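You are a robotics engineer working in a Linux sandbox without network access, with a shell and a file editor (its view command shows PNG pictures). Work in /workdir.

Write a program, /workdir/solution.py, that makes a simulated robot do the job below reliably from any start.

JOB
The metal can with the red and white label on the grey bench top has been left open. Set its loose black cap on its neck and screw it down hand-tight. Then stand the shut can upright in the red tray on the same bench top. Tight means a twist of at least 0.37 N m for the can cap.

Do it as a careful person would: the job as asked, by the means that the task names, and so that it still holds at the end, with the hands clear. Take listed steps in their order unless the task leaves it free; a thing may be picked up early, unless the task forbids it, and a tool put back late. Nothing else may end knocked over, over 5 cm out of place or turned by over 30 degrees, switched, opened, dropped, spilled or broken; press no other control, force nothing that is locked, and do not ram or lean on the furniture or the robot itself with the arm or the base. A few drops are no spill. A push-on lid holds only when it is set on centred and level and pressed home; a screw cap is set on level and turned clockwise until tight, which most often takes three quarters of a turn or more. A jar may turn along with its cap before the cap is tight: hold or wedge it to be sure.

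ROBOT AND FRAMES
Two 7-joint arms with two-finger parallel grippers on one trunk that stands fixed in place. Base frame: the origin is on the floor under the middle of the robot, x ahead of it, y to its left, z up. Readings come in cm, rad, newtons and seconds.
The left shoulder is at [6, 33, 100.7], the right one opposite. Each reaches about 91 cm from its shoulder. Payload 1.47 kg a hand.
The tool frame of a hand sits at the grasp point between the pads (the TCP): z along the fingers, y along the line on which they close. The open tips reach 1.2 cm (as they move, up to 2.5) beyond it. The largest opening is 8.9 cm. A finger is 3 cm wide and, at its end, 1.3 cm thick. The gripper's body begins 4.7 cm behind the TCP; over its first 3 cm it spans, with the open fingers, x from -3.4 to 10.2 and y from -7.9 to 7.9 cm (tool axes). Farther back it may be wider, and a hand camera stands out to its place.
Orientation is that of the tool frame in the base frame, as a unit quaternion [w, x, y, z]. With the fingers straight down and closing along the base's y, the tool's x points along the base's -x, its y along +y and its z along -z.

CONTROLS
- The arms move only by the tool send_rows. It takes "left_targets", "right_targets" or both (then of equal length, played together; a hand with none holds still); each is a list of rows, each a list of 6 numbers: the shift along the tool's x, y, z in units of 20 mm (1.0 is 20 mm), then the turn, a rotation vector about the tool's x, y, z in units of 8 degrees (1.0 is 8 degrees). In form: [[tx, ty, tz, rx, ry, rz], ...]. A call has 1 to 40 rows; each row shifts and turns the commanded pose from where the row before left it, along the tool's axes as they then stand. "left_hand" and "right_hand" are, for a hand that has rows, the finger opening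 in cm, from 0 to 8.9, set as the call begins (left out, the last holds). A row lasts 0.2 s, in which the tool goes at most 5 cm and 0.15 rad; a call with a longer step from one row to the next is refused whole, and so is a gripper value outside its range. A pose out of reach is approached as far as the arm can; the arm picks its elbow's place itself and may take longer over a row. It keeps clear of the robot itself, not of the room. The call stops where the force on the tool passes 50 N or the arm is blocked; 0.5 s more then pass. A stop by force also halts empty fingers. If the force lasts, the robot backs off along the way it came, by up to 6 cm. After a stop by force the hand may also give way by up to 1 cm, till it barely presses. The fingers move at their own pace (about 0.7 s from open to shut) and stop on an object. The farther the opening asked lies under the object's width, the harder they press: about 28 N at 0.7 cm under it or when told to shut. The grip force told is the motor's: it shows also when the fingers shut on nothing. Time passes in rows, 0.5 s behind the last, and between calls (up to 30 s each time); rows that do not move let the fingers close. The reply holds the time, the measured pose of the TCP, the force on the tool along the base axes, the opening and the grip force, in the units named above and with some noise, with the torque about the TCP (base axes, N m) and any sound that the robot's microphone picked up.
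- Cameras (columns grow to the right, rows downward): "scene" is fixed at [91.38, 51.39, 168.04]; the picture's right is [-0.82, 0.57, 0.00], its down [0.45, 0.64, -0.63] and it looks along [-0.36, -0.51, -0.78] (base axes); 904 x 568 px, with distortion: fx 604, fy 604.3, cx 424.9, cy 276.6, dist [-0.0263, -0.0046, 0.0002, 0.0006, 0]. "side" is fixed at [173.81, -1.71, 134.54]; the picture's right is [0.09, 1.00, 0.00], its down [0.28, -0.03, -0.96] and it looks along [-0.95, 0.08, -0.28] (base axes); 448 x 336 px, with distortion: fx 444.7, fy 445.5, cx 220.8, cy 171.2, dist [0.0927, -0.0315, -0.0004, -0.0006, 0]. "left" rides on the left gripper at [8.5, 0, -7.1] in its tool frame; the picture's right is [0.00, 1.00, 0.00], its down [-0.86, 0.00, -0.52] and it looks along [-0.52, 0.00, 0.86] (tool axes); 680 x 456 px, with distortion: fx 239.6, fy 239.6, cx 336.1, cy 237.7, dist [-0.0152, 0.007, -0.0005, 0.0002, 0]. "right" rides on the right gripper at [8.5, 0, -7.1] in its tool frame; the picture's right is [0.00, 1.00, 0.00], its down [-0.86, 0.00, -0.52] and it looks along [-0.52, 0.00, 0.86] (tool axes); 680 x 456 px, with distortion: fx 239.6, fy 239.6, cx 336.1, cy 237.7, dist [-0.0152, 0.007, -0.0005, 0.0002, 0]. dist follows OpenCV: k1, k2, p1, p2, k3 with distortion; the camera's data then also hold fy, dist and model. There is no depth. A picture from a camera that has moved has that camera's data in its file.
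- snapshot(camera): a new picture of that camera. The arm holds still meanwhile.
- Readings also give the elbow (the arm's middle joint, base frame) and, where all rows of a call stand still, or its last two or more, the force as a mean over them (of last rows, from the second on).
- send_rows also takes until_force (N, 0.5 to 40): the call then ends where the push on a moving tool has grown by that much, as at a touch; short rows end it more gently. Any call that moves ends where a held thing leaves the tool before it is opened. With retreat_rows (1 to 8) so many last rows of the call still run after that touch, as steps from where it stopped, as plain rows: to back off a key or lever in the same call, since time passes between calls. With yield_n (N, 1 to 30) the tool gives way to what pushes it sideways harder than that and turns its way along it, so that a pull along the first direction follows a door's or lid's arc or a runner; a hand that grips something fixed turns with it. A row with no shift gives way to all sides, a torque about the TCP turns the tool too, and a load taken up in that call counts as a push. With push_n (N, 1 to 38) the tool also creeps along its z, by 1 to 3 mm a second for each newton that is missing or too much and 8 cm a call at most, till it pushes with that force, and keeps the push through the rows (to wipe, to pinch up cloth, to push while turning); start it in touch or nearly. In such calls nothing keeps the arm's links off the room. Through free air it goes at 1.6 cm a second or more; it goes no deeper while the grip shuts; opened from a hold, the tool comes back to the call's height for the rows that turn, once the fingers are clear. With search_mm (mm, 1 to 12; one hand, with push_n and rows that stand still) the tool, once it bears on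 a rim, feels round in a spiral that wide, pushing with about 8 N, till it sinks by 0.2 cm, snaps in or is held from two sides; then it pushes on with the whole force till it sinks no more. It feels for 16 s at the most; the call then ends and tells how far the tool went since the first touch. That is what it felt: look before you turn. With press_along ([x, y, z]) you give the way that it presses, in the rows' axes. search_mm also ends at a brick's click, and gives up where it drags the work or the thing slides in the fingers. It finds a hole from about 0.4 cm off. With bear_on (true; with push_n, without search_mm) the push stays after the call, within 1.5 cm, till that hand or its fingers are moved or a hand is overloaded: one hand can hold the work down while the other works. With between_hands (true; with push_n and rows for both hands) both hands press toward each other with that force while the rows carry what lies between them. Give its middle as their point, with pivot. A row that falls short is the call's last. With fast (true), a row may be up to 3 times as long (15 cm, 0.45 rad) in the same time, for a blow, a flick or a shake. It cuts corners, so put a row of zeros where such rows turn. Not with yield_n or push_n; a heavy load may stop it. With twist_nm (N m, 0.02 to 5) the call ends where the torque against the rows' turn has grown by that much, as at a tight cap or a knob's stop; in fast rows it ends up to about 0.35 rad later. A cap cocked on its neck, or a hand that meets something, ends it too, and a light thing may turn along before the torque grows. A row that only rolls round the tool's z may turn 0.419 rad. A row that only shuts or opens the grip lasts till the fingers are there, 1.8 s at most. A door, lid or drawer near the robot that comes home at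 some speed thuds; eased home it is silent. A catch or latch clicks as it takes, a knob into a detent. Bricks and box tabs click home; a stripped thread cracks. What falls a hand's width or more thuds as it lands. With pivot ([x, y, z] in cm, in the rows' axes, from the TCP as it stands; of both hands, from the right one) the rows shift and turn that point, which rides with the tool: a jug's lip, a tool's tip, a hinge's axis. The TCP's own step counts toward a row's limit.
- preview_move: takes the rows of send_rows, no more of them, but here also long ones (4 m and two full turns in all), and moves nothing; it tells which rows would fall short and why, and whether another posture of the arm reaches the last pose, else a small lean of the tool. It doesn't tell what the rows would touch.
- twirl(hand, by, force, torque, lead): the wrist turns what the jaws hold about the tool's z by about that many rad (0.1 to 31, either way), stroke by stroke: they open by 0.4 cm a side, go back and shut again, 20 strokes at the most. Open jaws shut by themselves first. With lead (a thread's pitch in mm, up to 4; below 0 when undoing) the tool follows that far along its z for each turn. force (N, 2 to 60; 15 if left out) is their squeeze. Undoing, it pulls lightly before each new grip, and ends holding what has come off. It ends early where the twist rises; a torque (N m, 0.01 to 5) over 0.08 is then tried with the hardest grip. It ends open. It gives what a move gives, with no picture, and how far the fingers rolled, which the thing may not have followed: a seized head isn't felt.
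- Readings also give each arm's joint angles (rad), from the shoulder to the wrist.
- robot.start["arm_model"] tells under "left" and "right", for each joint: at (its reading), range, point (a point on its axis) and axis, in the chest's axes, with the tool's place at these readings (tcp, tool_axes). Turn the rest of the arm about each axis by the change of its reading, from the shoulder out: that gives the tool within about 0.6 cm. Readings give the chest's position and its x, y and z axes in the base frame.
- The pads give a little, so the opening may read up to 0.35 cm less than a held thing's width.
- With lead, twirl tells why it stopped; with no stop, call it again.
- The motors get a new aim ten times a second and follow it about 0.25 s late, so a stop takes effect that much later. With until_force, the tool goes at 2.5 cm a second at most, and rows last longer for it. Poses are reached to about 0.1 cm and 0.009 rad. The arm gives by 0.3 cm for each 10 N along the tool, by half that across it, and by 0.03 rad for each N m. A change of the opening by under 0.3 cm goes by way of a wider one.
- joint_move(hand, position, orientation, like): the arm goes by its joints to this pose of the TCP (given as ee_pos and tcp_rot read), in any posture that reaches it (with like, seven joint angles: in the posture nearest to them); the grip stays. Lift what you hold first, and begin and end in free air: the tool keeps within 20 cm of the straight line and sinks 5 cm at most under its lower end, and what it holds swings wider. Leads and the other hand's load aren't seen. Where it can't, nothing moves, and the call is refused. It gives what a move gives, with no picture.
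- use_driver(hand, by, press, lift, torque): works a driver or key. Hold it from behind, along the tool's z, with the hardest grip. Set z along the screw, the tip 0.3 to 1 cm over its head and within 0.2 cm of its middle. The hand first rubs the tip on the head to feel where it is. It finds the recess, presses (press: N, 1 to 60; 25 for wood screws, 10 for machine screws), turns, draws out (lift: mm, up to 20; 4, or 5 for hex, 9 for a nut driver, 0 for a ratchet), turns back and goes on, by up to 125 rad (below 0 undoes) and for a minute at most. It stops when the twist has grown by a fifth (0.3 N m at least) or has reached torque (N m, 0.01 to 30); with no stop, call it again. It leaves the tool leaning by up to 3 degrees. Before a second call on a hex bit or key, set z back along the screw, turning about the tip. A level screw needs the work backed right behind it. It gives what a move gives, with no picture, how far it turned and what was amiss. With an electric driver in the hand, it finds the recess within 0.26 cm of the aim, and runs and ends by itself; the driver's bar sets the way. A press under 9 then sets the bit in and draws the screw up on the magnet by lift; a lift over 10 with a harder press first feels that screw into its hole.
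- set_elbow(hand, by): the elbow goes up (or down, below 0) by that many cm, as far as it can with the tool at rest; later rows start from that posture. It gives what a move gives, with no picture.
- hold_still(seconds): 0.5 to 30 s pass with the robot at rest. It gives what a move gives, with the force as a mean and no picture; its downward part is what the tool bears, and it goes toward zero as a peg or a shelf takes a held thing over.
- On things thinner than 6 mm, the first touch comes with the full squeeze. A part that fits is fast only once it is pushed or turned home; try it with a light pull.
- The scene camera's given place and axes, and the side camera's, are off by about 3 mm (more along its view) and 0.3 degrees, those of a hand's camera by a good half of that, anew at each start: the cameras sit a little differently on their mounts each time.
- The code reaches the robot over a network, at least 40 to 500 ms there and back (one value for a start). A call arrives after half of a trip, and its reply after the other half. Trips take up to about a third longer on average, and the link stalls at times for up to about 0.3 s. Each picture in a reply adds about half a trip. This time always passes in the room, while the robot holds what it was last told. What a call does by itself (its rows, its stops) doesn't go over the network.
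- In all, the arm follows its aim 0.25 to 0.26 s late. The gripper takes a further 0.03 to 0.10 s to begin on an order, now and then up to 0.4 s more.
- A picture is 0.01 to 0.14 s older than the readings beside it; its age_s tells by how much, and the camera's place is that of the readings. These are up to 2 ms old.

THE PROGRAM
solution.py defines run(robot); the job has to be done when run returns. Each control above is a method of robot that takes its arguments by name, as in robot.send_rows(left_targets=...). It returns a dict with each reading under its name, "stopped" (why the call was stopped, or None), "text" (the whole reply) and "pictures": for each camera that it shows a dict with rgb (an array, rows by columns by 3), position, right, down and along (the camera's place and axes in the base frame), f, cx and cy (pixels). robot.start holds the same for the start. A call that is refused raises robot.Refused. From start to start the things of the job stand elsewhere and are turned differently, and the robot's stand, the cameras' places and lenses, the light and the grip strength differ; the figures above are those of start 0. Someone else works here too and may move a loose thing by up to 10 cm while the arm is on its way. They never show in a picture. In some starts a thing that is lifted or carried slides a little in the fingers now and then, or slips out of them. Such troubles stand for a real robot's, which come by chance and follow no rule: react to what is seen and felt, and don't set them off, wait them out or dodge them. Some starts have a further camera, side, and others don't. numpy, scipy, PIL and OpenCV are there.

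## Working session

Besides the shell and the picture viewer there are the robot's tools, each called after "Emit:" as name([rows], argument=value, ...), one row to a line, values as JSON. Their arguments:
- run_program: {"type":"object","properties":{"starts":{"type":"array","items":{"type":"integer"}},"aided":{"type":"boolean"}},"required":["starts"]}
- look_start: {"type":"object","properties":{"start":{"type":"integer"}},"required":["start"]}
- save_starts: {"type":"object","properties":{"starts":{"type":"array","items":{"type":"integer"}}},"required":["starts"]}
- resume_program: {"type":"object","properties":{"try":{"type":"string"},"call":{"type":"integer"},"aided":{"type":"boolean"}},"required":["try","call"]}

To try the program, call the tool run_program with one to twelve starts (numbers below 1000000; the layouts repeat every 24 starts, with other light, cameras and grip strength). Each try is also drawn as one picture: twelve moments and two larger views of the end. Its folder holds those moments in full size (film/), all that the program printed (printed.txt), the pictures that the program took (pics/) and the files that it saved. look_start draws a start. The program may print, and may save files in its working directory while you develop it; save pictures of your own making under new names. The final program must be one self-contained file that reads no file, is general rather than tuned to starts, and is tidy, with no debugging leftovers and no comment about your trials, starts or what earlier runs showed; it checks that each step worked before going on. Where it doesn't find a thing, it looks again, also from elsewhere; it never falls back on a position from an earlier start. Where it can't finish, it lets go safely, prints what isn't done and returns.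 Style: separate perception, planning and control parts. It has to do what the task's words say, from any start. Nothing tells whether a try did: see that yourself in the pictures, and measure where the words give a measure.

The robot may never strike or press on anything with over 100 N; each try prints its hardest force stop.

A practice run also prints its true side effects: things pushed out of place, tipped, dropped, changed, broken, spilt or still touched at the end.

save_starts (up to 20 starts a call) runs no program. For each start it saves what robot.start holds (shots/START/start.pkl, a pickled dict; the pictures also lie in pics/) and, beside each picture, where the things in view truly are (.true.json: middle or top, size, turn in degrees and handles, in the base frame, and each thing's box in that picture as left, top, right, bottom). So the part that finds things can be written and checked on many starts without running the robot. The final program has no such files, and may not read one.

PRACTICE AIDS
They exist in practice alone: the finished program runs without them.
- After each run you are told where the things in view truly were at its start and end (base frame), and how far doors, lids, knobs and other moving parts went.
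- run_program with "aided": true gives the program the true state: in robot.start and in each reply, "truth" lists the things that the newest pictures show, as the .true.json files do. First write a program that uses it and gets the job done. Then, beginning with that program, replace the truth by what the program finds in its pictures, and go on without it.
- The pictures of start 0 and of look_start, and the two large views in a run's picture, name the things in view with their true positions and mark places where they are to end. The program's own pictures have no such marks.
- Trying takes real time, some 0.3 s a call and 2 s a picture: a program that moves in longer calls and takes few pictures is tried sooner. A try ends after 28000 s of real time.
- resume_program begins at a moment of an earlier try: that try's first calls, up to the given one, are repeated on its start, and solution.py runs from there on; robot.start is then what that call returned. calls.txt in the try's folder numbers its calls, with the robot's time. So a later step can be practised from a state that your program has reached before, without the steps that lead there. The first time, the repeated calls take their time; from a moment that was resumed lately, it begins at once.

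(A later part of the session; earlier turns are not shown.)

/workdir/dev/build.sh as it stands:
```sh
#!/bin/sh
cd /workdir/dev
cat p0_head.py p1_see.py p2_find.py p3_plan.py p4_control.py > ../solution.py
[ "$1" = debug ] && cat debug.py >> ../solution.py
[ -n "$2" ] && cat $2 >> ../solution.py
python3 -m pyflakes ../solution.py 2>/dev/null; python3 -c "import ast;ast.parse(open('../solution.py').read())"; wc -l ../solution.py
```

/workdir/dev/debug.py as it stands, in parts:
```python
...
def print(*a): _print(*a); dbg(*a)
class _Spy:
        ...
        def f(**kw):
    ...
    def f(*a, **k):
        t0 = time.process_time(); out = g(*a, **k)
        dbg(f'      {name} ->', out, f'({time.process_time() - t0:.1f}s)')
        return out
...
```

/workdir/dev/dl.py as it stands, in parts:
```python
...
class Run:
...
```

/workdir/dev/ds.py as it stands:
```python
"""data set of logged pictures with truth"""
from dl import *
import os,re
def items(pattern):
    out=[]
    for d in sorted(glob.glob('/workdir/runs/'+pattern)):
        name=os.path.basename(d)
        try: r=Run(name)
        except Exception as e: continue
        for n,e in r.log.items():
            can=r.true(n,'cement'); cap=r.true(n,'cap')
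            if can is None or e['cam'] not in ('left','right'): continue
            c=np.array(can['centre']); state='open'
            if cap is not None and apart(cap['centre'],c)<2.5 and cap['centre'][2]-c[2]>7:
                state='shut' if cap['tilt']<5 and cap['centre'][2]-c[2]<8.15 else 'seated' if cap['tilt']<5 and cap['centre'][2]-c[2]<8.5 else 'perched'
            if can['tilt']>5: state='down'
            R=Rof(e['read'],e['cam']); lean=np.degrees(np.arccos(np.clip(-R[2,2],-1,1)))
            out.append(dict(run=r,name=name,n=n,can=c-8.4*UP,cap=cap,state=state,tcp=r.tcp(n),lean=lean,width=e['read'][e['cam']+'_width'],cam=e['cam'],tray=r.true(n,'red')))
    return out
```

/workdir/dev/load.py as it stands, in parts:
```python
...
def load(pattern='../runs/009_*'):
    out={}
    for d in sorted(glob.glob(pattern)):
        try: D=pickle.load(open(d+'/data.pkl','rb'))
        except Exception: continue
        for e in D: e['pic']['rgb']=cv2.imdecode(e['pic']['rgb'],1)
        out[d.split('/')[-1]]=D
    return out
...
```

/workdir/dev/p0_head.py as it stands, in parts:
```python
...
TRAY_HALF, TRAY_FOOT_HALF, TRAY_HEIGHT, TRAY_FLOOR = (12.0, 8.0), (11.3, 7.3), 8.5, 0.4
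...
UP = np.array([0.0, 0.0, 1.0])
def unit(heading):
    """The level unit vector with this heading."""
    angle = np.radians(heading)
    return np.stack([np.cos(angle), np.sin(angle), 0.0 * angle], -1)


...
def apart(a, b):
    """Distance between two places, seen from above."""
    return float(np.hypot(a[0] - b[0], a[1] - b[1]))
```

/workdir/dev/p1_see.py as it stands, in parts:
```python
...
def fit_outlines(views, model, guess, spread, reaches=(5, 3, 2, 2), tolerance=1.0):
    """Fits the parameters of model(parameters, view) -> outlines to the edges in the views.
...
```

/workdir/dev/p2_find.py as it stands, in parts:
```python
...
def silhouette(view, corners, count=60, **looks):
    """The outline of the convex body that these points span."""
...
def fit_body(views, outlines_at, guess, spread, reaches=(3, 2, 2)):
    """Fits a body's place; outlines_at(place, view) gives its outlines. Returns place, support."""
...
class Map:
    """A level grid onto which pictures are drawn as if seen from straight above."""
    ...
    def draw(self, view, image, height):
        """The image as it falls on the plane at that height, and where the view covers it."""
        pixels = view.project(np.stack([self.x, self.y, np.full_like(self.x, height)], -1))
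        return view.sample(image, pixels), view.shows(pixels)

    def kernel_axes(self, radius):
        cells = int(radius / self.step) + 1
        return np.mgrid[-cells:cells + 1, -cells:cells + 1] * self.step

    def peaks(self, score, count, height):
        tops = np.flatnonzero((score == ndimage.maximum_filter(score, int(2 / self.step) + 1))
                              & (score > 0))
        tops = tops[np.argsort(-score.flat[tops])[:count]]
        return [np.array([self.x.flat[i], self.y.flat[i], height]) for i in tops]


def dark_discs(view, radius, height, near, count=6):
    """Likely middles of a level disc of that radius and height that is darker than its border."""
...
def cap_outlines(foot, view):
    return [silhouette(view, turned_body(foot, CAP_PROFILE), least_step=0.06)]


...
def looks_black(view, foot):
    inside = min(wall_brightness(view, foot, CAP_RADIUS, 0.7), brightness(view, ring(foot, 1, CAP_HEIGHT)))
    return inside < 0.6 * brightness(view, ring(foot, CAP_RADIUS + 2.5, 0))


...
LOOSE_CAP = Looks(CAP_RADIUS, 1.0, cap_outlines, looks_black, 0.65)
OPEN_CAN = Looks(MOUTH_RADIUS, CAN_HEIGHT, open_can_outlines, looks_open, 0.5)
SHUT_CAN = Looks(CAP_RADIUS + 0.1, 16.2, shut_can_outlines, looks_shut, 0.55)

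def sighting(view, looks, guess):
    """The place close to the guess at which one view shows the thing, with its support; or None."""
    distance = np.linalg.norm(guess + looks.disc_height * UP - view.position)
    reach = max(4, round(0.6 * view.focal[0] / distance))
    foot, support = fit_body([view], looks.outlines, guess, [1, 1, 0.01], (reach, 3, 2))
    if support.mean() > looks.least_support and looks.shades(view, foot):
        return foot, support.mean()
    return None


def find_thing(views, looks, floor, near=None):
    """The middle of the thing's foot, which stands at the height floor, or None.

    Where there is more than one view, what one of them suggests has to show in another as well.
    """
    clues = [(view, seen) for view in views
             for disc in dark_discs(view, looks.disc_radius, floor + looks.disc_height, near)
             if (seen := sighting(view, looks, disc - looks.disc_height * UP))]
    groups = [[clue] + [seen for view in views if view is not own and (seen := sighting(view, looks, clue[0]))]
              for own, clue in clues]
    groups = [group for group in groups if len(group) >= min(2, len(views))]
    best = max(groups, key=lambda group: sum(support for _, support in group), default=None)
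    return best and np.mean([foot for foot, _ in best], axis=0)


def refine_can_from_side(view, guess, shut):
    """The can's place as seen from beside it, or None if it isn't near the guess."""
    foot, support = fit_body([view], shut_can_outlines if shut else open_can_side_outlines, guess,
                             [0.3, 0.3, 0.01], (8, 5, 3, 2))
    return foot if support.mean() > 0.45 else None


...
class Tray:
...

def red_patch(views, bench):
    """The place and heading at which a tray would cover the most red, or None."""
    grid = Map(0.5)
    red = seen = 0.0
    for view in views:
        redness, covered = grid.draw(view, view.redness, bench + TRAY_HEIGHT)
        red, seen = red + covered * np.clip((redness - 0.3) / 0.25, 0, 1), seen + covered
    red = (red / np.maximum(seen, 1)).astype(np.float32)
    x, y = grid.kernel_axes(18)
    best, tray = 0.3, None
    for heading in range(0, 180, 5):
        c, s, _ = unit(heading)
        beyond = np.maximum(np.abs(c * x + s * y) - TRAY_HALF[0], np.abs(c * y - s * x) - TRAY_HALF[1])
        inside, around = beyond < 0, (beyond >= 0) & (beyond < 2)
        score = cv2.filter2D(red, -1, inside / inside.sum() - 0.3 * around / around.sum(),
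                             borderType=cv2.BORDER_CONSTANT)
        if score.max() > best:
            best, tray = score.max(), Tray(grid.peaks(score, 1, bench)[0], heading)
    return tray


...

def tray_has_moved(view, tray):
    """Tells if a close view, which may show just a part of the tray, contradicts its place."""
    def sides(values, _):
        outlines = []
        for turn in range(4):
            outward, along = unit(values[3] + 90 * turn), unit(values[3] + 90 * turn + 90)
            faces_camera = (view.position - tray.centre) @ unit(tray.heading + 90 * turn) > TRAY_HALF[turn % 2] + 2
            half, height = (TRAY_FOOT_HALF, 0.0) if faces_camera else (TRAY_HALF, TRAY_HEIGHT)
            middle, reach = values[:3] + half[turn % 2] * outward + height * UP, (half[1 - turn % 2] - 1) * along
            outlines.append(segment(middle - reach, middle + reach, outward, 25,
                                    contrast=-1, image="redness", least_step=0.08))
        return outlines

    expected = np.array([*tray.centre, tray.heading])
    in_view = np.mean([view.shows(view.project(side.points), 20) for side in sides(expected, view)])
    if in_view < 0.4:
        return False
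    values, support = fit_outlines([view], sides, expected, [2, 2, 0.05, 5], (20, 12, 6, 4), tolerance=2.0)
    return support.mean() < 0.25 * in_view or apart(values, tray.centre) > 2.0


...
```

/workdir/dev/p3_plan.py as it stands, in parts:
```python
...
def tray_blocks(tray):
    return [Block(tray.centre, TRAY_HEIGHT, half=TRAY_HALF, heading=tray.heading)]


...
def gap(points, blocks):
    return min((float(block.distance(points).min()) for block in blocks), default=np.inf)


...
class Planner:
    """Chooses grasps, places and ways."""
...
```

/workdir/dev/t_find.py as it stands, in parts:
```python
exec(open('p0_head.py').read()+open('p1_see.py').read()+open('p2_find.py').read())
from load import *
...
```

View /workdir/pics/z.png

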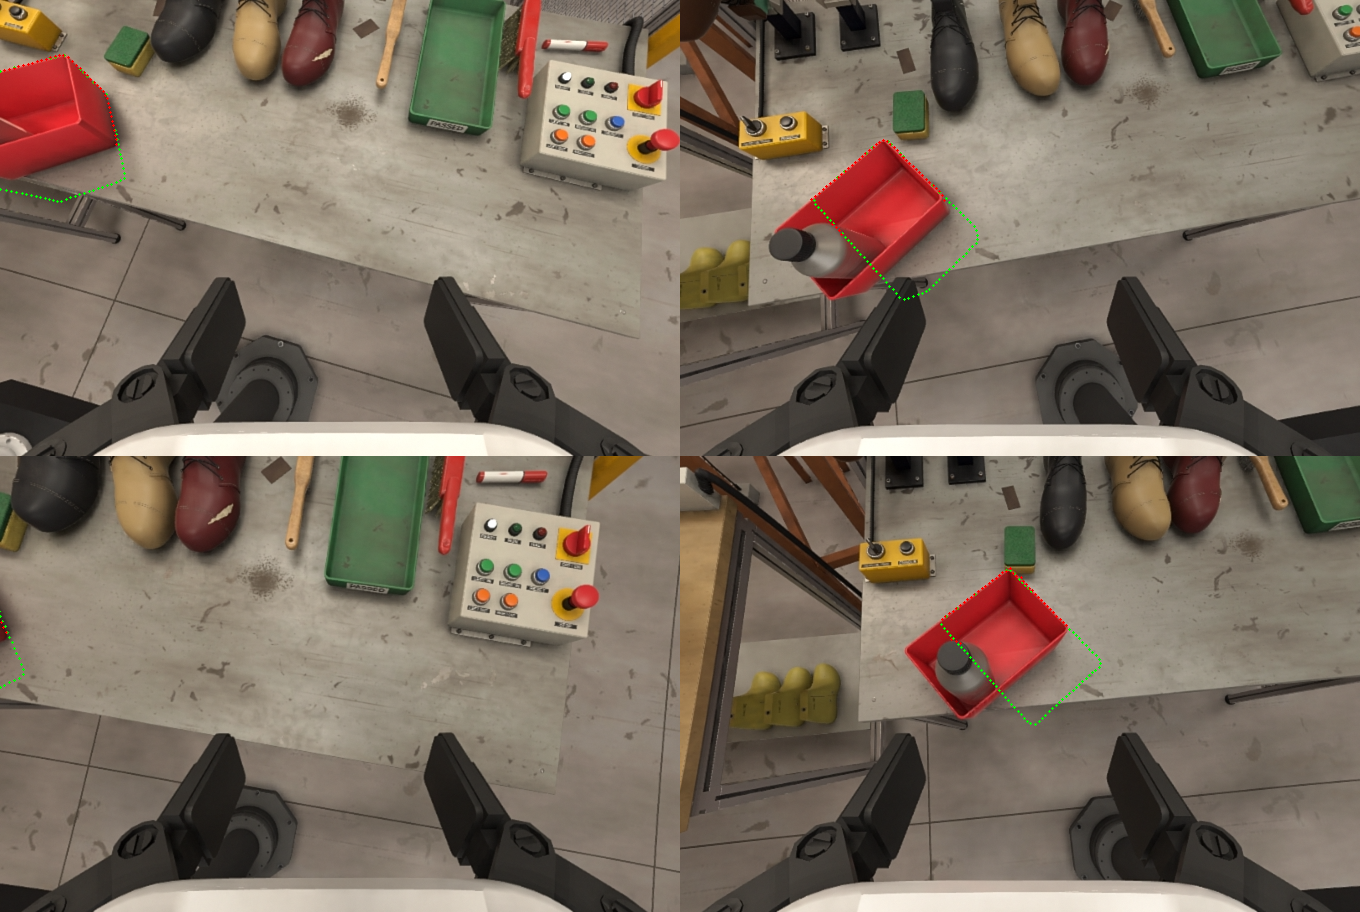

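```bash
cd /workdir/dev; python3 - <<'E'
s=open('p2_find.py').read()
a=s.index('def red_patch'); b=s.index('def tray_has_moved')
s=s[:a]+'''def red_patches(views, bench):
    """The trays that would cover the most red, one for each quarter of the headings."""
    grid = Map(0.5)
    red = seen = 0.0
    for view in views:
        redness, covered = grid.draw(view, view.redness, bench + TRAY_HEIGHT)
        red, seen = red + covered * np.clip((redness - 0.3) / 0.25, 0, 1), seen + covered
    red = (red / np.maximum(seen, 1)).astype(np.float32)
    x, y = grid.kernel_axes(18)

    def match(heading):
        c, s, _ = unit(heading)
        beyond = np.maximum(np.abs(c * x + s * y) - TRAY_HALF[0], np.abs(c * y - s * x) - TRAY_HALF[1])
        inside, around = beyond < 0, (beyond >= 0) & (beyond < 2)
        return cv2.filter2D(red, -1, inside / inside.sum() - 0.3 * around / around.sum(),
                            borderType=cv2.BORDER_CONSTANT)

    for first in range(0, 180, 45):
        scores = {heading: match(heading) for heading in range(first, first + 45, 5)}
        heading = max(scores, key=lambda key: scores[key].max())
        if scores[heading].max() > 0.3:
            yield Tray(grid.peaks(scores[heading], 1, bench)[0], heading)


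def find_tray(views, bench, height_spread=0.05):
    def outlines(values, view):
        corners = Tray(values[:3], values[3]).corners()
        return [silhouette(view, corners, 100, contrast=-1, image="redness", least_step=0.08)]

    fits = [fit_outlines(views, outlines, [*guess.centre, guess.heading], [2, 2, height_spread, 10],
                         (20, 12, 6, 4), tolerance=2.0) for guess in red_patches(views, bench)]
    values, support = max(fits, key=lambda fit: fit[1].sum(), default=(None, np.zeros(1)))
    return Tray(values[:3], values[3]) if support.max() > 0.55 else None


'''+s[b:]
open('p2_find.py','w').write(s)
E
cat > t_tray2.py <<'E'
from ds import *
import collections,time
from multiprocessing import Pool
def work(name):
    I={i['n']:i for i in items(name)}; out=[]; cnt=collections.Counter()
    for n,i in I.items():
        j=I.get(n+1)
        if not j or i['cam']!='right' or j['cam']!='left' or i['tcp'][2]<112 or j['tcp'][2]<112 or apart(i['tcp'],(54,-20))>1: continue
        key=(tuple(np.round(j['can']/3))); cnt[key]+=1
        if cnt[key]>1: continue
        V=[i['run'].view(n),i['run'].view(n+1)]; t0=time.process_time()
        def outlines(values, view):
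            corners = Tray(values[:3], values[3]).corners()
            return [silhouette(view, corners, 100, contrast=-1, image="redness", least_step=0.08)]
        fits = [fit_outlines(V, outlines, [*g.centre, g.heading], [2, 2, .05, 10],(20, 12, 6, 4), tolerance=2.0) for g in red_patches(V, 80)]
        T=j['tray']; fits.sort(key=lambda f:-f[1].sum())
        err=lambda v:(apart(v,T['centre']),abs((v[3]-T['yaw']+90)%180-90))
        good=[f for f in fits if err(f[0])[0]<1 and err(f[0])[1]<3]; bad=[f for f in fits if not any(f is g for g in good)]
        out.append((name,n,*np.round(err(fits[0][0]),1),fits[0][1].max(),len(good),max([f[1].max() for f in bad],default=0),time.process_time()-t0))
    return out
if __name__=='__main__':
    cv2.setNumThreads(1)
    names=[os.path.basename(d) for p in sys.argv[1:] for d in sorted(glob.glob('/workdir/runs/'+p))]
    with Pool(2) as p: R=[r for o in p.imap(work,names) for r in o]
    A=np.array([r[2:] for r in R],float); print(len(R),'max',A.max(0),'min',A.min(0),'mean',A.mean(0))
    for r in R:
        if r[2]>0.7 or r[4]<0.7 or r[6]>0.5: print(r[:2],np.array(r[2:],float))
E
export OMP_NUM_THREADS=1 OPENBLAS_NUM_THREADS=1; time python3 t_tray2.py '028_*' '027_*' '025_*'
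```

```text
126 max [2.2  0.6  1.   3.   0.51 0.87] min [0.   0.   0.51 0.   0.07 0.38] mean [0.14 0.21 0.98 2.31 0.25 0.59]
('028_start108', 134) [2.2  0.3  0.51 0.   0.51 0.57]
real	0m57.000s
user	1m44.983s
sys	0m1.197s
```

```bash
cd /workdir/dev; sed -i 's/if support.max() > 0.55 else None/if support.max() > 0.6 else None/' p2_find.py; ./build.sh debug; python3 - <<'E'
from dl import *
for i,s,edge,tc,ty,can,cap in pickle.load(open('layouts.pkl','rb')):
    T=Tray(tc,ty); P=Planner(s)
    print(i,edge,'can',can[:2],'cap',cap[:2],'tray',tc[:2],ty,'gaps can-tray %.1f can-cap %.1f cap-tray %.1f'%(gap(can,tray_blocks(T))-4,apart(can,cap)-6,gap(cap,tray_blocks(T))-2), P.reach['left'].shoulder)
E
```

```text
1384 ../solution.py
0 60 can [78.3 -5.5] cap [ 71.88 -20.57] tray [73.1 27.4] 119.0 gaps can-tray 15.6 can-cap 10.4 cap-tray 31.6 [  6.03  32.99 100.69]
1 50 can [ 58.4 -11.5] cap [ 67.12 -25.99] tray [65.3 37.9] -22.0 gaps can-tray 36.4 can-cap 10.9 cap-tray 50.4 [  6.    32.99 100.71]
2 60 can [75.6 -1.4] cap [ 72.37 -24.38] tray [71.  28.3] -109.0 gaps can-tray 11.8 can-cap 17.2 cap-tray 36.8 [  6.02  33.01 100.7 ]
3 55 can [77.1  9.1] cap [ 66.82 -14.65] tray [67.7 29.2] -89.0 gaps can-tray 4.3 can-cap 19.9 cap-tray 29.8 [  6.    33.   100.69]
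4 60 can [88.1 -1.5] cap [ 72.71 -14.5 ] tray [70.9 22.6] -43.0 gaps can-tray 13.0 can-cap 14.1 cap-tray 21.1 [  6.01  33.01 100.69]
5 55 can [71.9  2.2] cap [ 66.89 -19.27] tray [72.  37.5] 77.0 gaps can-tray 18.4 can-cap 16.0 cap-tray 42.5 [  6.    32.99 100.69]
6 55 can [81.4 -7.7] cap [ 66.68 -20.17] tray [66.1 33. ] 35.0 gaps can-tray 30.1 can-cap 13.3 cap-tray 38.2 [  5.99  32.98 100.69]
7 60 can [73.7 -5.6] cap [ 71.55 -25.22] tray [71.4 38.2] -15.0 gaps can-tray 29.7 can-cap 13.7 cap-tray 51.4 [  6.02  32.99 100.69]
8 60 can [79.3 -1.1] cap [ 71.97 -19.78] tray [73.3 27.8] 116.0 gaps can-tray 12.6 can-cap 14.1 cap-tray 31.3 [  5.99  33.   100.68]
9 60 can [ 82.6 -13.9] cap [ 71.31 -20.2 ] tray [73.5 30.3] -21.0 gaps can-tray 28.4 can-cap 6.9 cap-tray 38.1 [  6.02  33.01 100.69]
10 55 can [ 73.4 -10.2] cap [ 67.22 -20.2 ] tray [70.   6.5] 8.0 gaps can-tray 5.0 can-cap 5.8 cap-tray 16.1 [  6.03  33.01 100.74]
11 60 can [ 70.3 -10.2] cap [ 71.89 -25.2 ] tray [70.4 23. ] 70.0 gaps can-tray 15.5 can-cap 9.1 cap-tray 32.2 [  6.01  33.01 100.7 ]
12 60 can [83.6 -0.6] cap [ 72.18 -14.25] tray [71.  47.4] -54.0 gaps can-tray 31.7 can-cap 11.8 cap-tray 45.2 [  5.98  33.01 100.7 ]
13 60 can [66.8  3. ] cap [ 72.35 -20.25] tray [72.8 29.7] 80.0 gaps can-tray 11.3 can-cap 17.9 cap-tray 35.3 [  6.01  33.   100.67]
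14 55 can [79.8  9.1] cap [ 66.92 -15.25] tray [67.  30.9] -78.0 gaps can-tray 8.0 can-cap 21.5 cap-tray 31.2 [  6.01  32.99 100.69]
15 60 can [81.8 -9.2] cap [ 71.89 -15.18] tray [71.6 40.3] 15.0 gaps can-tray 38.5 can-cap 5.6 cap-tray 43.7 [  5.99  32.99 100.7 ]
16 60 can [76.7 -3.3] cap [ 71.65 -14.72] tray [74.3 34. ] 67.0 gaps can-tray 19.1 can-cap 6.5 cap-tray 33.0 [  6.   33.  100.7]
17 55 can [78.4 -8.7] cap [ 66.63 -19.29] tray [72.4 19.6] -90.0 gaps can-tray 12.3 can-cap 9.8 cap-tray 24.9 [  6.    33.   100.68]
18 60 can [77.5 -6.4] cap [ 71.59 -20.38] tray [70.8 30.5] 23.0 gaps can-tray 24.6 can-cap 9.2 cap-tray 37.8 [  6.01  33.   100.7 ]
19 60 can [73.2 -9.8] cap [ 71.63 -20.01] tray [74.  10.7] -151.0 gaps can-tray 5.5 can-cap 4.3 cap-tray 16.4 [  6.01  32.99 100.7 ]
20 55 can [80.6  3.9] cap [ 67.28 -25.47] tray [67.6 31.8] -152.0 gaps can-tray 18.7 can-cap 26.2 cap-tray 43.0 [  6.01  33.01 100.71]
21 60 can [83.6 -5.4] cap [ 71.55 -20.54] tray [70.7 18.8] 69.0 gaps can-tray 10.0 can-cap 13.4 cap-tray 23.4 [  6.    33.   100.69]
22 65 can [78.1 -7.9] cap [ 76.98 -24.72] tray [80.8 11. ] -102.0 gaps can-tray 3.0 can-cap 10.9 cap-tray 21.7 [  6.    33.   100.69]
23 60 can [ 79.  -12.1] cap [ 71.54 -24.69] tray [70.9  8.2] -2.0 gaps can-tray 8.0 can-cap 8.6 cap-tray 22.8 [  6.02  32.99 100.71]
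```

Emit:
run_program(starts=[127,129,130,131,132,133,137,139,141,143,124,142], aided=true)

```text
start 127: the program ran to its end; ended at 297 s after 149 calls; force stops 0; side effects: none; picture: runs/029_start127/film.png
truly, at the start (base frame, cm): empty cement can middle [73.7, -5.6, 88.4], turned -4.0 degrees; red parts tray middle [71.4, 38.2, 84.2], turned -15.0 degrees
truly, at the end (base frame, cm): empty cement can middle [71.2, 38.9, 88.8], turned 2.0 degrees; red parts tray middle [71.4, 38.2, 84.2], turned -15.0 degrees; can cap middle [71.2, 38.9, 96.8], turned 11.0 degrees
truly, parts that move: left out button slides from 0 (shut) to 4 (open) mm: -0 at the start, -0 to -0 on the way, -0 at the end; enabling button slides from 0 (shut) to 4 (open) mm: -0 at the start, -0 to -0 on the way, -0 at the end; mode switch turns from 0 (shut) to 60 (open) degrees: 0 at the start, 0 to 0 on the way, 0 at the end
The cap is tightened to 0.64 N m.
Done: the can is shut tight and stands in the tray.

start 129: the program ran to its end; ended at 368 s after 181 calls; force stops 0; side effects: none; picture: runs/029_start129/film.png
truly, at the start (base frame, cm): empty cement can middle [82.6, -13.9, 88.4], turned 92.0 degrees; red parts tray middle [73.5, 30.3, 84.2], turned -21.0 degrees
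truly, at the end (base frame, cm): empty cement can middle [73.3, 30.6, 88.8], turned 89.0 degrees; red parts tray middle [73.5, 30.3, 84.2], turned -21.0 degrees; can cap middle [73.3, 30.6, 96.8], turned 1.0 degrees
truly, parts that move: left out button slides from 0 (shut) to 4 (open) mm: -0 at the start, -0 to -0 on the way, -0 at the end; enabling button slides from 0 (shut) to 4 (open) mm: -0 at the start, -0 to -0 on the way, -0 at the end; mode switch turns from 0 (shut) to 60 (open) degrees: 0 at the start, 0 to 0 on the way, 0 at the end
Setback: the cap is no longer where it was
The cap is tightened to 0.65 N m.
Done: the can is shut tight and stands in the tray.

start 130: the program ran to its end; ended at 363 s after 166 calls; force stops 0; side effects: none; picture: runs/029_start130/film.png
truly, at the start (base frame, cm): empty cement can middle [73.4, -10.2, 88.4], turned -84.0 degrees; red parts tray middle [70.0, 6.5, 84.2], turned 8.0 degrees
truly, at the end (base frame, cm): empty cement can middle [69.8, 6.5, 88.8], turned -82.0 degrees; red parts tray middle [70.0, 6.5, 84.2], turned 8.0 degrees; can cap middle [69.8, 6.5, 96.8], turned 9.0 degrees
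truly, parts that move: left out button slides from 0 (shut) to 4 (open) mm: -0 at the start, -0 to -0 on the way, -0 at the end; left in button slides from 0 (shut) to 4 (open) mm: -0 at the start, -0 to -0 on the way, -0 at the end; right out button slides from 0 (shut) to 4 (open) mm: -0 at the start, -0 to -0 on the way, -0 at the end; right in button slides from 0 (shut) to 4 (open) mm: -0 at the start, -0 to -0 on the way, -0 at the end
The cap is tightened to 0.66 N m.
Done: the can is shut tight and stands in the tray.

start 131: the program ran to its end; ended at 320 s after 148 calls; force stops 0; side effects: none; picture: runs/029_start131/film.png
truly, at the start (base frame, cm): empty cement can middle [70.3, -10.2, 88.4], turned 180.0 degrees; red parts tray middle [70.4, 23.0, 84.2], turned 70.0 degrees; can cap middle [72.0, -25.0, 80.8], turned -90.0 degrees
truly, at the end (base frame, cm): empty cement can middle [70.2, 23.2, 88.8], turned 169.0 degrees; red parts tray middle [70.4, 23.0, 84.2], turned 70.0 degrees; can cap middle [70.2, 23.2, 96.8], turned -7.0 degrees
truly, parts that move: left out button slides from 0 (shut) to 4 (open) mm: -0 at the start, -0 to -0 on the way, -0 at the end; enabling button slides from 0 (shut) to 4 (open) mm: -0 at the start, -0 to -0 on the way, -0 at the end; mode switch turns from 0 (shut) to 60 (open) degrees: 0 at the start, 0 to 0 on the way, 0 at the end
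The cap is tightened to 0.64 N m.
Done: the can is shut tight and stands in the tray.

start 132: the program ran to its end; ended at 298 s after 141 calls; force stops 0; side effects: none; picture: runs/029_start132/film.png
truly, at the start (base frame, cm): empty cement can middle [83.6, -0.6, 88.4], turned 136.0 degrees; red parts tray middle [71.0, 47.4, 84.2], turned -54.0 degrees
truly, at the end (base frame, cm): empty cement can middle [71.0, 47.5, 88.8], turned 139.0 degrees; red parts tray middle [71.0, 47.4, 84.2], turned -54.0 degrees; can cap middle [71.0, 47.5, 96.8], turned 9.0 degrees
truly, parts that move: left out button slides from 0 (shut) to 4 (open) mm: -0 at the start, -0 to -0 on the way, -0 at the end; enabling button slides from 0 (shut) to 4 (open) mm: -0 at the start, -0 to -0 on the way, -0 at the end; mode switch turns from 0 (shut) to 60 (open) degrees: 0 at the start, 0 to 0 on the way, 0 at the end
The cap is tightened to 0.63 N m.
Done: the can is shut tight and stands in the tray.

start 133: the program ran to its end; ended at 330 s after 139 calls; force stops 0; side effects: none; picture: runs/029_start133/film.png
truly, at the start (base frame, cm): empty cement can middle [66.8, 3.0, 88.4], turned 38.0 degrees; red parts tray middle [72.8, 29.7, 84.2], turned 80.0 degrees
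truly, at the end (base frame, cm): empty cement can middle [72.7, 29.6, 88.8], turned 36.0 degrees; red parts tray middle [72.8, 29.7, 84.2], turned 80.0 degrees; can cap middle [72.7, 29.6, 96.8], turned 3.0 degrees
truly, parts that move: left out button slides from 0 (shut) to 4 (open) mm: -0 at the start, -0 to -0 on the way, -0 at the end; enabling button slides from 0 (shut) to 4 (open) mm: -0 at the start, -0 to -0 on the way, -0 at the end; mode switch turns from 0 (shut) to 60 (open) degrees: 0 at the start, 0 to 0 on the way, 0 at the end
The cap is tightened to 0.68 N m.
Done: the can is shut tight and stands in the tray.

start 137: the program ran to its end; ended at 346 s after 167 calls; force stops 0; side effects: none; picture: runs/029_start137/film.png
truly, at the start (base frame, cm): empty cement can middle [78.4, -8.7, 88.4], turned -73.0 degrees; red parts tray middle [72.4, 19.6, 84.2], turned -90.0 degrees
truly, at the end (base frame, cm): empty cement can middle [72.4, 20.0, 88.8], turned -67.0 degrees; red parts tray middle [72.4, 19.6, 84.2], turned -90.0 degrees; can cap middle [72.4, 20.0, 96.8], turned 10.0 degrees
truly, parts that move: left out button slides from 0 (shut) to 4 (open) mm: -0 at the start, -0 to -0 on the way, -0 at the end; enabling button slides from 0 (shut) to 4 (open) mm: -0 at the start, -0 to -0 on the way, -0 at the end
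The cap is tightened to 0.66 N m.
Setback: what the right hand held has slipped
Done: the can is shut tight and stands in the tray.

start 139: the program ran to its end; ended at 283 s after 138 calls; force stops 0; side effects: none; picture: runs/029_start139/film.png
truly, at the start (base frame, cm): empty cement can middle [73.2, -9.8, 88.4], turned -109.0 degrees; red parts tray middle [74.0, 10.7, 84.2], turned -151.0 degrees
truly, at the end (base frame, cm): empty cement can middle [74.1, 10.7, 88.8], turned -109.0 degrees; red parts tray middle [74.0, 10.7, 84.2], turned -151.0 degrees; can cap middle [74.1, 10.7, 96.8], turned 7.0 degrees
truly, parts that move: left out button slides from 0 (shut) to 4 (open) mm: -0 at the start, -0 to -0 on the way, -0 at the end
The cap is tightened to 0.63 N m.
Done: the can is shut tight and stands in the tray.

start 141: the program ran to its end; ended at 341 s after 141 calls; force stops 0; side effects: none; picture: runs/029_start141/film.png
truly, at the start (base frame, cm): empty cement can middle [83.6, -5.4, 88.4], turned 32.0 degrees; red parts tray middle [70.7, 18.8, 84.2], turned 69.0 degrees
truly, at the end (base frame, cm): empty cement can middle [70.5, 18.9, 88.8], turned 32.0 degrees; red parts tray middle [70.7, 18.8, 84.2], turned 69.0 degrees; can cap middle [70.5, 18.9, 96.8], turned 8.0 degrees
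truly, parts that move: left out button slides from 0 (shut) to 4 (open) mm: -0 at the start, -0 to -0 on the way, -0 at the end
The cap is tightened to 0.64 N m.
Done: the can is shut tight and stands in the tray.

start 143: the program ran to its end; ended at 335 s after 159 calls; force stops 0; side effects: none; picture: runs/029_start143/film.png
truly, at the start (base frame, cm): empty cement can middle [79.0, -12.1, 88.4], turned -49.0 degrees; red parts tray middle [70.9, 8.2, 84.2], turned -2.0 degrees
truly, at the end (base frame, cm): empty cement can middle [70.8, 8.6, 88.8], turned -41.0 degrees; red parts tray middle [70.9, 8.4, 84.2], turned -2.0 degrees; can cap middle [70.8, 8.6, 96.8], turned 16.0 degrees
truly, parts that move: left out button slides from 0 (shut) to 4 (open) mm: -0 at the start, -0 to -0 on the way, -0 at the end
The cap is tightened to 0.67 N m.
Setback: what the right hand held has slipped
Setback: what the right hand held had slid by 3 cm
Done: the can is shut tight and stands in the tray.

start 124: the program ran to its end; ended at 339 s after 166 calls; force stops 0; side effects: none; picture: runs/029_start124/film.png
truly, at the start (base frame, cm): empty cement can middle [88.1, -1.5, 88.4], turned -7.0 degrees; red parts tray middle [70.9, 22.6, 84.2], turned -43.0 degrees
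truly, at the end (base frame, cm): empty cement can middle [70.9, 22.7, 88.8], turned -4.0 degrees; red parts tray middle [70.9, 22.6, 84.2], turned -43.0 degrees; can cap middle [70.9, 22.7, 96.8], turned 16.0 degrees
truly, parts that move: left out button slides from 0 (shut) to 4 (open) mm: -0 at the start, -0 to -0 on the way, -0 at the end
The cap is tightened to 0.62 N m.
Setback: what the left hand held has slipped
Done: the can is shut tight and stands in the tray.

start 142: the program ran to its end; ended at 354 s after 173 calls; force stops 0; side effects: none; picture: runs/029_start142/film.png
truly, at the start (base frame, cm): empty cement can middle [78.1, -7.9, 88.4], turned -88.0 degrees; red parts tray middle [80.8, 11.0, 84.2], turned -102.0 degrees
truly, at the end (base frame, cm): empty cement can middle [80.6, 11.2, 88.8], turned -79.0 degrees; red parts tray middle [80.8, 11.0, 84.2], turned -102.0 degrees
truly, parts that move: left out button slides from 0 (shut) to 4 (open) mm: -0 at the start, -0 to -0 on the way, -0 at the end; right out button slides from 0 (shut) to 4 (open) mm: -0 at the start, -0 to -0 on the way, -0 at the end; left in button slides from 0 (shut) to 4 (open) mm: -0 at the start, -0 to -0 on the way, -0 at the end; right in button slides from 0 (shut) to 4 (open) mm: -0 at the start, -0 to -0 on the way, -0 at the end
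The cap is tightened to 0.68 N m.
Done: the can is shut tight and stands in the tray.
```

```bash
cd /workdir; grep -B14 -A3 Setback runs/029_start129/log.txt | cut -c1-170; grep "TRUE can cap" runs/029_start129/log.txt | head -4; for s in 137 143 124; do echo --- $s; grep -B7 -A4 Setback runs/029_start$s/log.txt | grep -v "joint\|set_e" | cut -c1-120; done; grep TRUE runs/029_start142/log.txt | tail -3
```

```text
  #48 [99] l send_ 4 {'left_hand': 0.0} p=[66.85 -6.98 86.87] F=[-0. -0. -0.] Tz=0.0 w=7.89 q=[-1.8 -1.4  2.1  1.8  0.3 -0.9  1. ] ez=102  
  #49 [103] r send_ 13  p=[ 64.51 -14.65 109.73] F=[-1.  1. -0.] Tz=-0.01 w=8.88 q=[-0.2  1.   1.6  0.8 -1.1  2.  -0.6] ez=118  
      preview every row is in reach
  #50 [104] r send_ 4  p=[ 64.61 -15.42 101.98] F=[-0.  0.  0.] Tz=0.03 w=8.88 q=[-0.4  1.1  1.6  1.1 -1.1  1.8 -0.5] ez=115  
  #51 [105] r send_ 1  p=[ 64.64 -15.21 102.05] F=[-0. -0. -1.] Tz=-0.01 w=8.88 q=[-0.4  1.1  1.6  1.1 -1.1  1.8 -0.5] ez=115  
  #52 snap right
      find_thing -> [66.7  -6.84 79.78] (0.1s)
== take_cap
  #53 [109] r send_ 15 {'right_hand': 6.2} p=[ 70.69 -20.44 102.1 ] F=[-0.  0.  1.] Tz=-0.01 w=6.18 q=[-0.2  1.1  1.3  0.7 -1.1  1.8  0.8] ez=114  
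  #54 snap right
      find_thing -> [ 71.92 -20.01  79.74] (0.0s)
  #55 [112] r send_ 8  p=[ 72.03 -19.96  87.21] F=[0. 0. 0.] Tz=0.01 w=6.18 q=[-0.4  1.2  1.3  1.  -1.2  1.6  1. ] ez=110  
  #56 snap right
      find_thing -> None (0.1s)
Setback: the cap is no longer where it was
== clear_hands
  #57 [114] r send_ 6  p=[ 71.93 -19.93  95.23] F=[-0.  0.  1.] Tz=-0.04 w=6.18 q=[-0.3  1.1  1.4  0.9 -1.1  1.7  0.9] ez=112  
  #58 [116] r send_ 4  p=[ 71.81 -19.87 102.45] F=[ 1.  0. -0.] Tz=-0.03 w=6.18 q=[ 0.   1.1  1.3  0.4 -1.1  1.9  0.7] ez=113  
        TRUE can cap [72.0, -20.0, 80.8] 0 -90.0
        TRUE can cap [66.9, -6.3, 98.8] 0 -91.0
        TRUE can cap [66.9, -6.7, 99.2] 0 -90.0
        TRUE can cap [67.0, -6.9, 97.6] 0 -94.0
--- 137
  #118 [265] r send_ 1  p=[64.22 -3.94 93.89] F=[-0. -0.  1.] Tz=-0.01 w=8.9 q=[-0.9  1.4  1.5  2.  -2.2  0.6  0.9] ez=1
  #119 [266] r send_ 1  p=[63.92 -3.79 93.64] F=[0. 0. 0.] Tz=0.03 w=8.9 q=[-0.9  1.4  1.5  2.  -2.2  0.6  0.9] ez=104  
  #120 [270] r send_ 8 {'until_force': 4} p=[68.85  0.03 90.06] F=[ 1. -0. -1.] Tz=0.0 w=8.9 q=[-0.7  1.5  1.5  1.8 -2.3
  #121 [271] r send_ 4 {'right_hand': 0.0} p=[68.84  0.02 90.09] F=[-0. -1.  0.] Tz=0.0 w=7.91 q=[-0.7  1.5  1.5  1.8 -2
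  #122 [273] r send_ 5  p=[ 68.48   0.04 101.1 ] F=[ 0. -0.  0.] Tz=-0.03 w=0.01 q=[-0.7  1.4  1.6  1.8 -2.   0.7  0.8] 
        TRUE ment can [69.0, -0.1, 88.4] 0 -71.0
        TRUE can cap [69.0, -0.1, 96.4] 0 6.0
Setback: what the right hand held has slipped
== clear_hands
  #123 [275] r send_ 3 {'right_hand': 6.2} p=[ 68.48   0.04 101.1 ] F=[-0.  0.  0.] Tz=0.03 w=6.23 q=[-0.7  1.4  1.6  1.
  #124 [278] r send_ 6  p=[ 63.12  -4.18 104.93] F=[-0.  0. -0.] Tz=0.02 w=6.23 q=[-0.9  1.3  1.7  2.  -1.9  0.7  0.8] e
  #125 [278] r send_ 1  p=[ 63.12  -4.18 104.92] F=[-1. -1.  0.] Tz=-0.02 w=6.23 q=[-0.9  1.3  1.7  2.  -1.9  0.7  0.8] 
--- 143
      tray_has_moved -> False (0.1s)
  #90 [222] r send_ 1  p=[ 62.34 -14.45  94.06] F=[0. 0. 0.] Tz=0.01 w=8.84 q=[-1.2  1.6  1.6  2.2 -2.1  0.8  0.7] ez=10
  #91 [225] r send_ 7 {'until_force': 4} p=[ 67.15 -11.47  90.19] F=[1. 0. 0.] Tz=-0.02 w=8.84 q=[-1.   1.6  1.6  2.  -2
  #92 [227] r send_ 4 {'right_hand': 0.0} p=[ 67.12 -11.47  90.21] F=[-0. -0.  1.] Tz=0.01 w=7.71 q=[-1.   1.6  1.6  2. 
  #93 [229] r send_ 5  p=[ 67.17 -11.33 101.15] F=[-0. -1.  0.] Tz=-0.01 w=0.0 q=[-1.   1.5  1.8  2.  -1.9  0.9  0.7] ez
        TRUE ment can [67.7, -10.0, 88.4] 0 -42.0
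        TRUE can cap [67.7, -10.0, 96.4] 0 15.0
Setback: what the right hand held has slipped
== clear_hands
  #94 [231] r send_ 3 {'right_hand': 6.2} p=[ 67.17 -11.32 101.14] F=[0. 0. 0.] Tz=0.02 w=6.19 q=[-1.   1.5  1.8  2.  -1
  #95 [233] r send_ 6  p=[ 61.63 -14.95 105.7 ] F=[-1.  0. -0.] Tz=0.03 w=6.19 q=[-1.2  1.5  1.9  2.2 -1.8  0.9  0.6] ez
  #96 [234] r send_ 1  p=[ 61.68 -14.88 105.74] F=[-0.  0.  0.] Tz=-0.03 w=6.19 q=[-1.2  1.5  1.9  2.2 -1.8  0.9  0.6] e
--
        TRUE ment can [70.8, 8.0, 96.8] 1 -42.0
        TRUE rts tray [70.9, 8.4, 84.2] 0 -2.0
        TRUE can cap [70.7, 7.9, 104.8] 1 15.0
  #117 [272] r send_ 24 {'until_force': 3} p=[70.41  8.13 93.55] F=[ 0. -1.  0.] Tz=0.02 w=7.69 q=[-0.4  1.5  1.6  1.6 -
        TRUE ment can [70.6, 8.3, 88.8] 1 -42.0
        TRUE can cap [70.6, 8.2, 96.8] 1 15.0
  #118 [274] r send_ 3 {'right_hand': 8.9} p=[70.41  8.12 93.55] F=[ 0.  1. -1.] Tz=0.01 w=8.9 q=[-0.4  1.5  1.6  1.6 -2
Setback: what the right hand held had slid by 3 cm
== clear_hands
  #119 [276] r send_ 6  p=[64.88  4.51 98.17] F=[0. 1. 0.] Tz=0.01 w=8.9 q=[-0.6  1.4  1.7  1.9 -2.1  1.   1. ] ez=106  
  #120 [277] r send_ 3  p=[ 64.85   4.57 104.91] F=[ 0. -0.  0.] Tz=0.02 w=8.9 q=[-0.5  1.3  1.8  1.8 -2.   1.   0.9] ez
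  #121 [281] r send_ 19 {'right_hand': 8.9} p=[ 49.98 -48.02 117.71] F=[ 0. -0.  0.] Tz=-0.02 w=8.9 q=[-1.7  1.6  2.4  2
--- 124
  #119 [267] l send_ 2  p=[61.31  6.29 94.21] F=[ 1. -0.  0.] Tz=0.0 w=8.88 q=[-0.9  1.1  1.6  2.2 -2.2  1.   1.5] ez=11
  #120 [269] l send_ 1  p=[61.18  6.11 94.19] F=[-1. -0.  1.] Tz=-0.01 w=8.88 q=[-0.9  1.1  1.6  2.2 -2.2  1.   1.5] ez=
  #121 [272] l send_ 8 {'until_force': 4} p=[66.77  4.71 90.14] F=[-0.  0. -0.] Tz=0.01 w=8.88 q=[-0.7  1.2  1.4  2.  -2
  #122 [274] l send_ 4 {'left_hand': 0.0} p=[66.74  4.8  90.15] F=[ 0. -0. -0.] Tz=0.01 w=7.9 q=[-0.7  1.2  1.4  2.  -2.
  #123 [276] l send_ 5  p=[ 66.76   4.52 101.29] F=[-1. -0.  1.] Tz=0.04 w=0.0 q=[-0.7  1.1  1.6  1.9 -2.   1.   1.3] ez
        TRUE ment can [67.1, 4.5, 88.4] 0 -4.0
        TRUE can cap [67.1, 4.5, 96.4] 0 17.0
Setback: what the left hand held has slipped
== clear_hands
  #126 [280] l send_ 3 {'left_hand': 6.2} p=[ 66.77   4.54 101.26] F=[0. 0. 1.] Tz=0.0 w=6.25 q=[-0.7  1.1  1.6  1.9 -2.
        TRUE can cap [80.6, 10.9, 107.8] 1 5.0
        TRUE ment can [80.5, 11.2, 88.8] 1 -79.0
        TRUE can cap [80.5, 11.2, 96.8] 1 4.0
```

```bash
cd /workdir/dev; cat > v10.py <<'E'
from dl import *
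r=Run('029_start129'); view=r.view(56); near=np.array([71.92,-20.01,79.74]); looks=LOOSE_CAP
for disc in dark_discs(view, looks.disc_radius, near[2] + looks.disc_height, near):
    g=disc-UP; distance = np.linalg.norm(disc - view.position); reach = max(4, round(0.6 * view.focal[0] / distance))
    foot, support = fit_body([view], looks.outlines, g, [1, 1, 0.01], (reach, 3, 2)); print(disc,reach,foot,support,looks_black(view,foot))
foot, support = fit_body([view], looks.outlines, near, [1, 1, 0.01], (10, 3, 2)); print(foot,support)
f2, support = fit_body([view], looks.outlines, near+.26*UP, [1, 1, 0.01], (10, 3, 2)); print(f2,support)
cv2.imwrite('../pics/z.png',draw(view,cap_outlines(foot,view),box=(near,110),scale=4))
E
python3 v10.py; grep -h "find_bench_height" ../runs/02[5-9]*/log.txt | awk '{print $3}' | sort -n | tr '\n' ' ' | sed 's/\(\.[0-9][0-9]\)[0-9]*/\1/g'
```

```text
[ 72.32 -20.09  80.74] 9 [ 71.87 -19.98  79.75] [[0.63]] True
[ 74.96 -20.33  80.74] 9 [ 75.3  -20.22  79.74] [[0.03]] False
[ 66.92 -23.09  80.74] 7 [ 66.15 -23.14  79.74] [[0.22]] True
[ 68.36 -15.41  80.74] 7 [ 68.36 -15.41  79.74] [[0.]] False
[ 76.88 -23.69  80.74] 10 [ 76.88 -23.69  79.74] [[0.]] False
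[ 68.6  -17.81  80.74] 8 [ 69.32 -18.22  79.74] [[0.03]] True
[ 71.87 -19.98  79.75] [[0.65]]
[ 71.98 -20.    80.01] [[1.]]
None None 79.73 79.80 79.82 79.83 79.84 79.84 79.85 79.86 79.87 79.87 79.88 79.91 79.91 79.92 79.93 79.93 79.94 79.94 79.95 79.96 79.96 79.96 79.96 79.97 79.97 79.98 79.98 79.99 79.99 79.99 79.99 79.99 79.99 80.00 80.01 80.03 80.04 80.06 80.07 80.10 80.11 80.11 80.12 80.13 80.18 
```

View /workdir/pics/z.png

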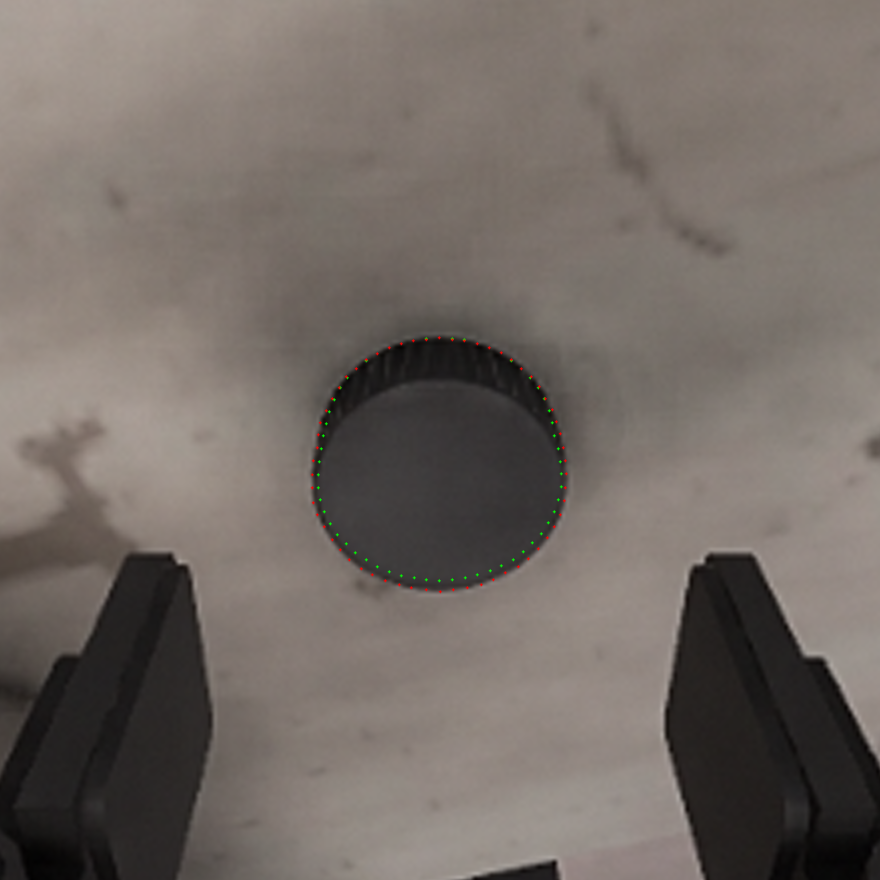

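```bash
cd /workdir/dev; python3 - <<'E'
import re,glob,numpy as np
Z=[];S=[]
for f in sorted(glob.glob('../runs/02[5-9]*/log.txt')):
    L=open(f).read().split('\n'); b=[float(l.split()[2]) for l in L if 'find_bench_height' in l and 'None' not in l][0]
    z=[float(re.search(r'p=\[(.*?)\]',l)[1].split()[2]) for l in L if "send_ 6 {'until_force': 3}" in l or "send_ 5 {'until_force': 3}" in l]
    z=[x for x in z if x<83.5]
    h=[round(float(l.split()[2]),2) if 'None' not in l else None for l in L if 'cap_foot_height' in l]
    print(f.split('/')[2],round(b,2),z,h); Z+=z[-1:]
print(np.mean(Z),np.std(Z),min(Z),max(Z))
E
```

```text
025_start30 79.86 [82.08] [95.76]
025_start32 79.99 [82.07] [96.0]
025_start35 79.99 [82.08] [95.91]
025_start36 80.1 [82.09] [95.94]
025_start37 79.84 [82.06] [95.89]
025_start39 79.96 [82.08] [95.99]
025_start40 80.18 [82.08] [95.97]
025_start41 79.97 [82.08] [95.95]
025_start42 79.99 [82.07] [95.89]
025_start44 79.99 [82.1] [95.95]
025_start45 79.87 [82.07] [95.96]
025_start46 80.06 [82.36, 82.08] [96.0]
026_start1 80.12 [82.05] [95.93]
026_start22 80.01 [82.4, 82.06] [95.97]
026_start41 79.87 [82.09] [95.98]
027_start100 79.99 [82.07] [96.07]
027_start103 80.04 [82.07] [95.97]
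027_start105 79.84 [82.09] [95.97]
027_start106 79.84 [82.54, 82.95, 82.11] [95.89]
027_start107 80.07 [82.06] [95.99]
027_start108 79.97 [82.07] [96.05]
027_start109 79.88 [82.09] [95.83]
027_start113 80.01 [82.06] [96.0]
027_start115 79.95 [82.09] [95.85]
027_start117 79.99 [82.08] [95.9]
027_start118 79.94 [82.41, 82.08] [95.91]
027_start119 80.12 [82.08] [95.96]
028_start108 79.94 [82.07] [95.99]
028_start109 79.97 [82.08] [95.95]
028_start113 80.05 [82.07] [95.97]
028_start118 79.88 [82.42, 82.1] [95.88]
028_start119 79.97 [82.06] [95.95]
028_start97 80.12 [82.08] [95.92]
029_start124 79.94 [82.07] [96.0]
029_start127 79.8 [82.08] [95.94]
029_start129 79.73 [82.06] [95.91]
029_start130 79.82 [82.54, 82.07] [95.84]
029_start131 79.94 [82.06] [95.98]
029_start132 79.91 [82.08] [96.06]
029_start133 79.99 [82.06] [95.91]
029_start137 79.93 [82.07] [95.98]
029_start139 80.13 [82.07] [95.98]
029_start141 79.97 [82.08] [96.03]
029_start142 79.98 [82.4, 82.07] [95.88]
029_start143 79.92 [82.08] [95.92]
82.07555555555555 0.01221211703469718 82.05 82.11
```

```bash
cd /workdir/dev; python3 - <<'E'
s=open('p2_find.py').read()
s=s.replace("def sighting(view, looks, guess):","def sighting(view, looks, guess, height_spread):")
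s=s.replace("fit_body([view], looks.outlines, guess, [1, 1, 0.01], (reach, 3, 2))","fit_body([view], looks.outlines, guess, [1, 1, height_spread], (reach, 3, 2))")
a=s.index('def find_thing'); b=s.index('def refine_can_from_side')
s=s[:a]+'''def find_thing(views, looks, floor, near=None, height_spread=0.01):
    """The middle of the thing's foot, which stands at the height floor, or None.

    Where there is more than one view, what one of them suggests has to show in another as well.
    """
    def sightings(pairs):
        return [(view, *seen) for view, guess in pairs if (seen := sighting(view, looks, guess, height_spread))]

    clues = sightings((view, disc - looks.disc_height * UP) for view in views
                      for disc in dark_discs(view, looks.disc_radius, floor + looks.disc_height, near))
    groups = [[(own, foot, support)] + sightings((view, foot) for view in views if view is not own)
              for own, foot, support in clues]
    groups = [group for group in groups if len(group) >= min(2, len(views))]
    best = max(groups, key=lambda group: sum(support for _, _, support in group), default=None)
    return best and np.append(np.mean([foot[:2] for _, foot, _ in best], axis=0), floor)


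'''+s[b:]
open('p2_find.py','w').write(s)
E
cat > t_close.py <<'E'
from ds import *
from multiprocessing import Pool
def work(name):
    out=[]
    for i in items(name):
        if i['lean']>3 or i['cam']!='right' or i['width']<5 or i['tcp'][2]>104 or i['cap'] is None: continue
        v=i['run'].view(i['n'])
        if i['width']>8: kind,L,t=('can',OPEN_CAN if i['state']=='open' else SHUT_CAN,i['can'])
        else: kind,L,t=('cap low' if i['tcp'][2]<92 else 'cap high',LOOSE_CAP,np.array(i['cap']['centre']))
        o=[]
        for hs in (0.01,0.1):
            for fl in (79.65,80,80.35):
                f=find_thing([v],L,fl,near=t,height_spread=hs); o.append(np.nan if f is None else apart(f,t))
        out.append((kind,o))
    return out
if __name__=='__main__':
    cv2.setNumThreads(1)
    names=[os.path.basename(d) for p in sys.argv[1:] for d in sorted(glob.glob('/workdir/runs/'+p))]
    with Pool(2) as p: R=[r for o in p.imap(work,names) for r in o]
    for k in ('can','cap high','cap low'):
        A=np.array([o for kk,o in R if kk==k]); print(k,len(A),'miss',np.isnan(A).sum(0),'mean',np.nanmean(A,0),'max',np.nanmax(A,0))
E
export OMP_NUM_THREADS=1 OPENBLAS_NUM_THREADS=1; time python3 t_close.py '029_*' '027_*' '025_*'
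```

```text
can 37 miss [0 0 0 0 0 0] mean [0.08 0.11 0.07 0.07 0.07 0.06] max [0.17 0.2  0.15 0.15 0.15 0.15]
cap high 37 miss [0 0 0 0 0 0] mean [0.09 0.06 0.11 0.07 0.07 0.11] max [0.18 0.16 0.23 0.14 0.19 0.24]
cap low 37 miss [28  0  0  0  0  0] mean [0.18 0.04 0.15 0.09 0.1  0.1 ] max [0.24 0.09 0.19 0.14 0.15 0.16]
real	0m30.122s
user	0m56.087s
sys	0m1.381s
```

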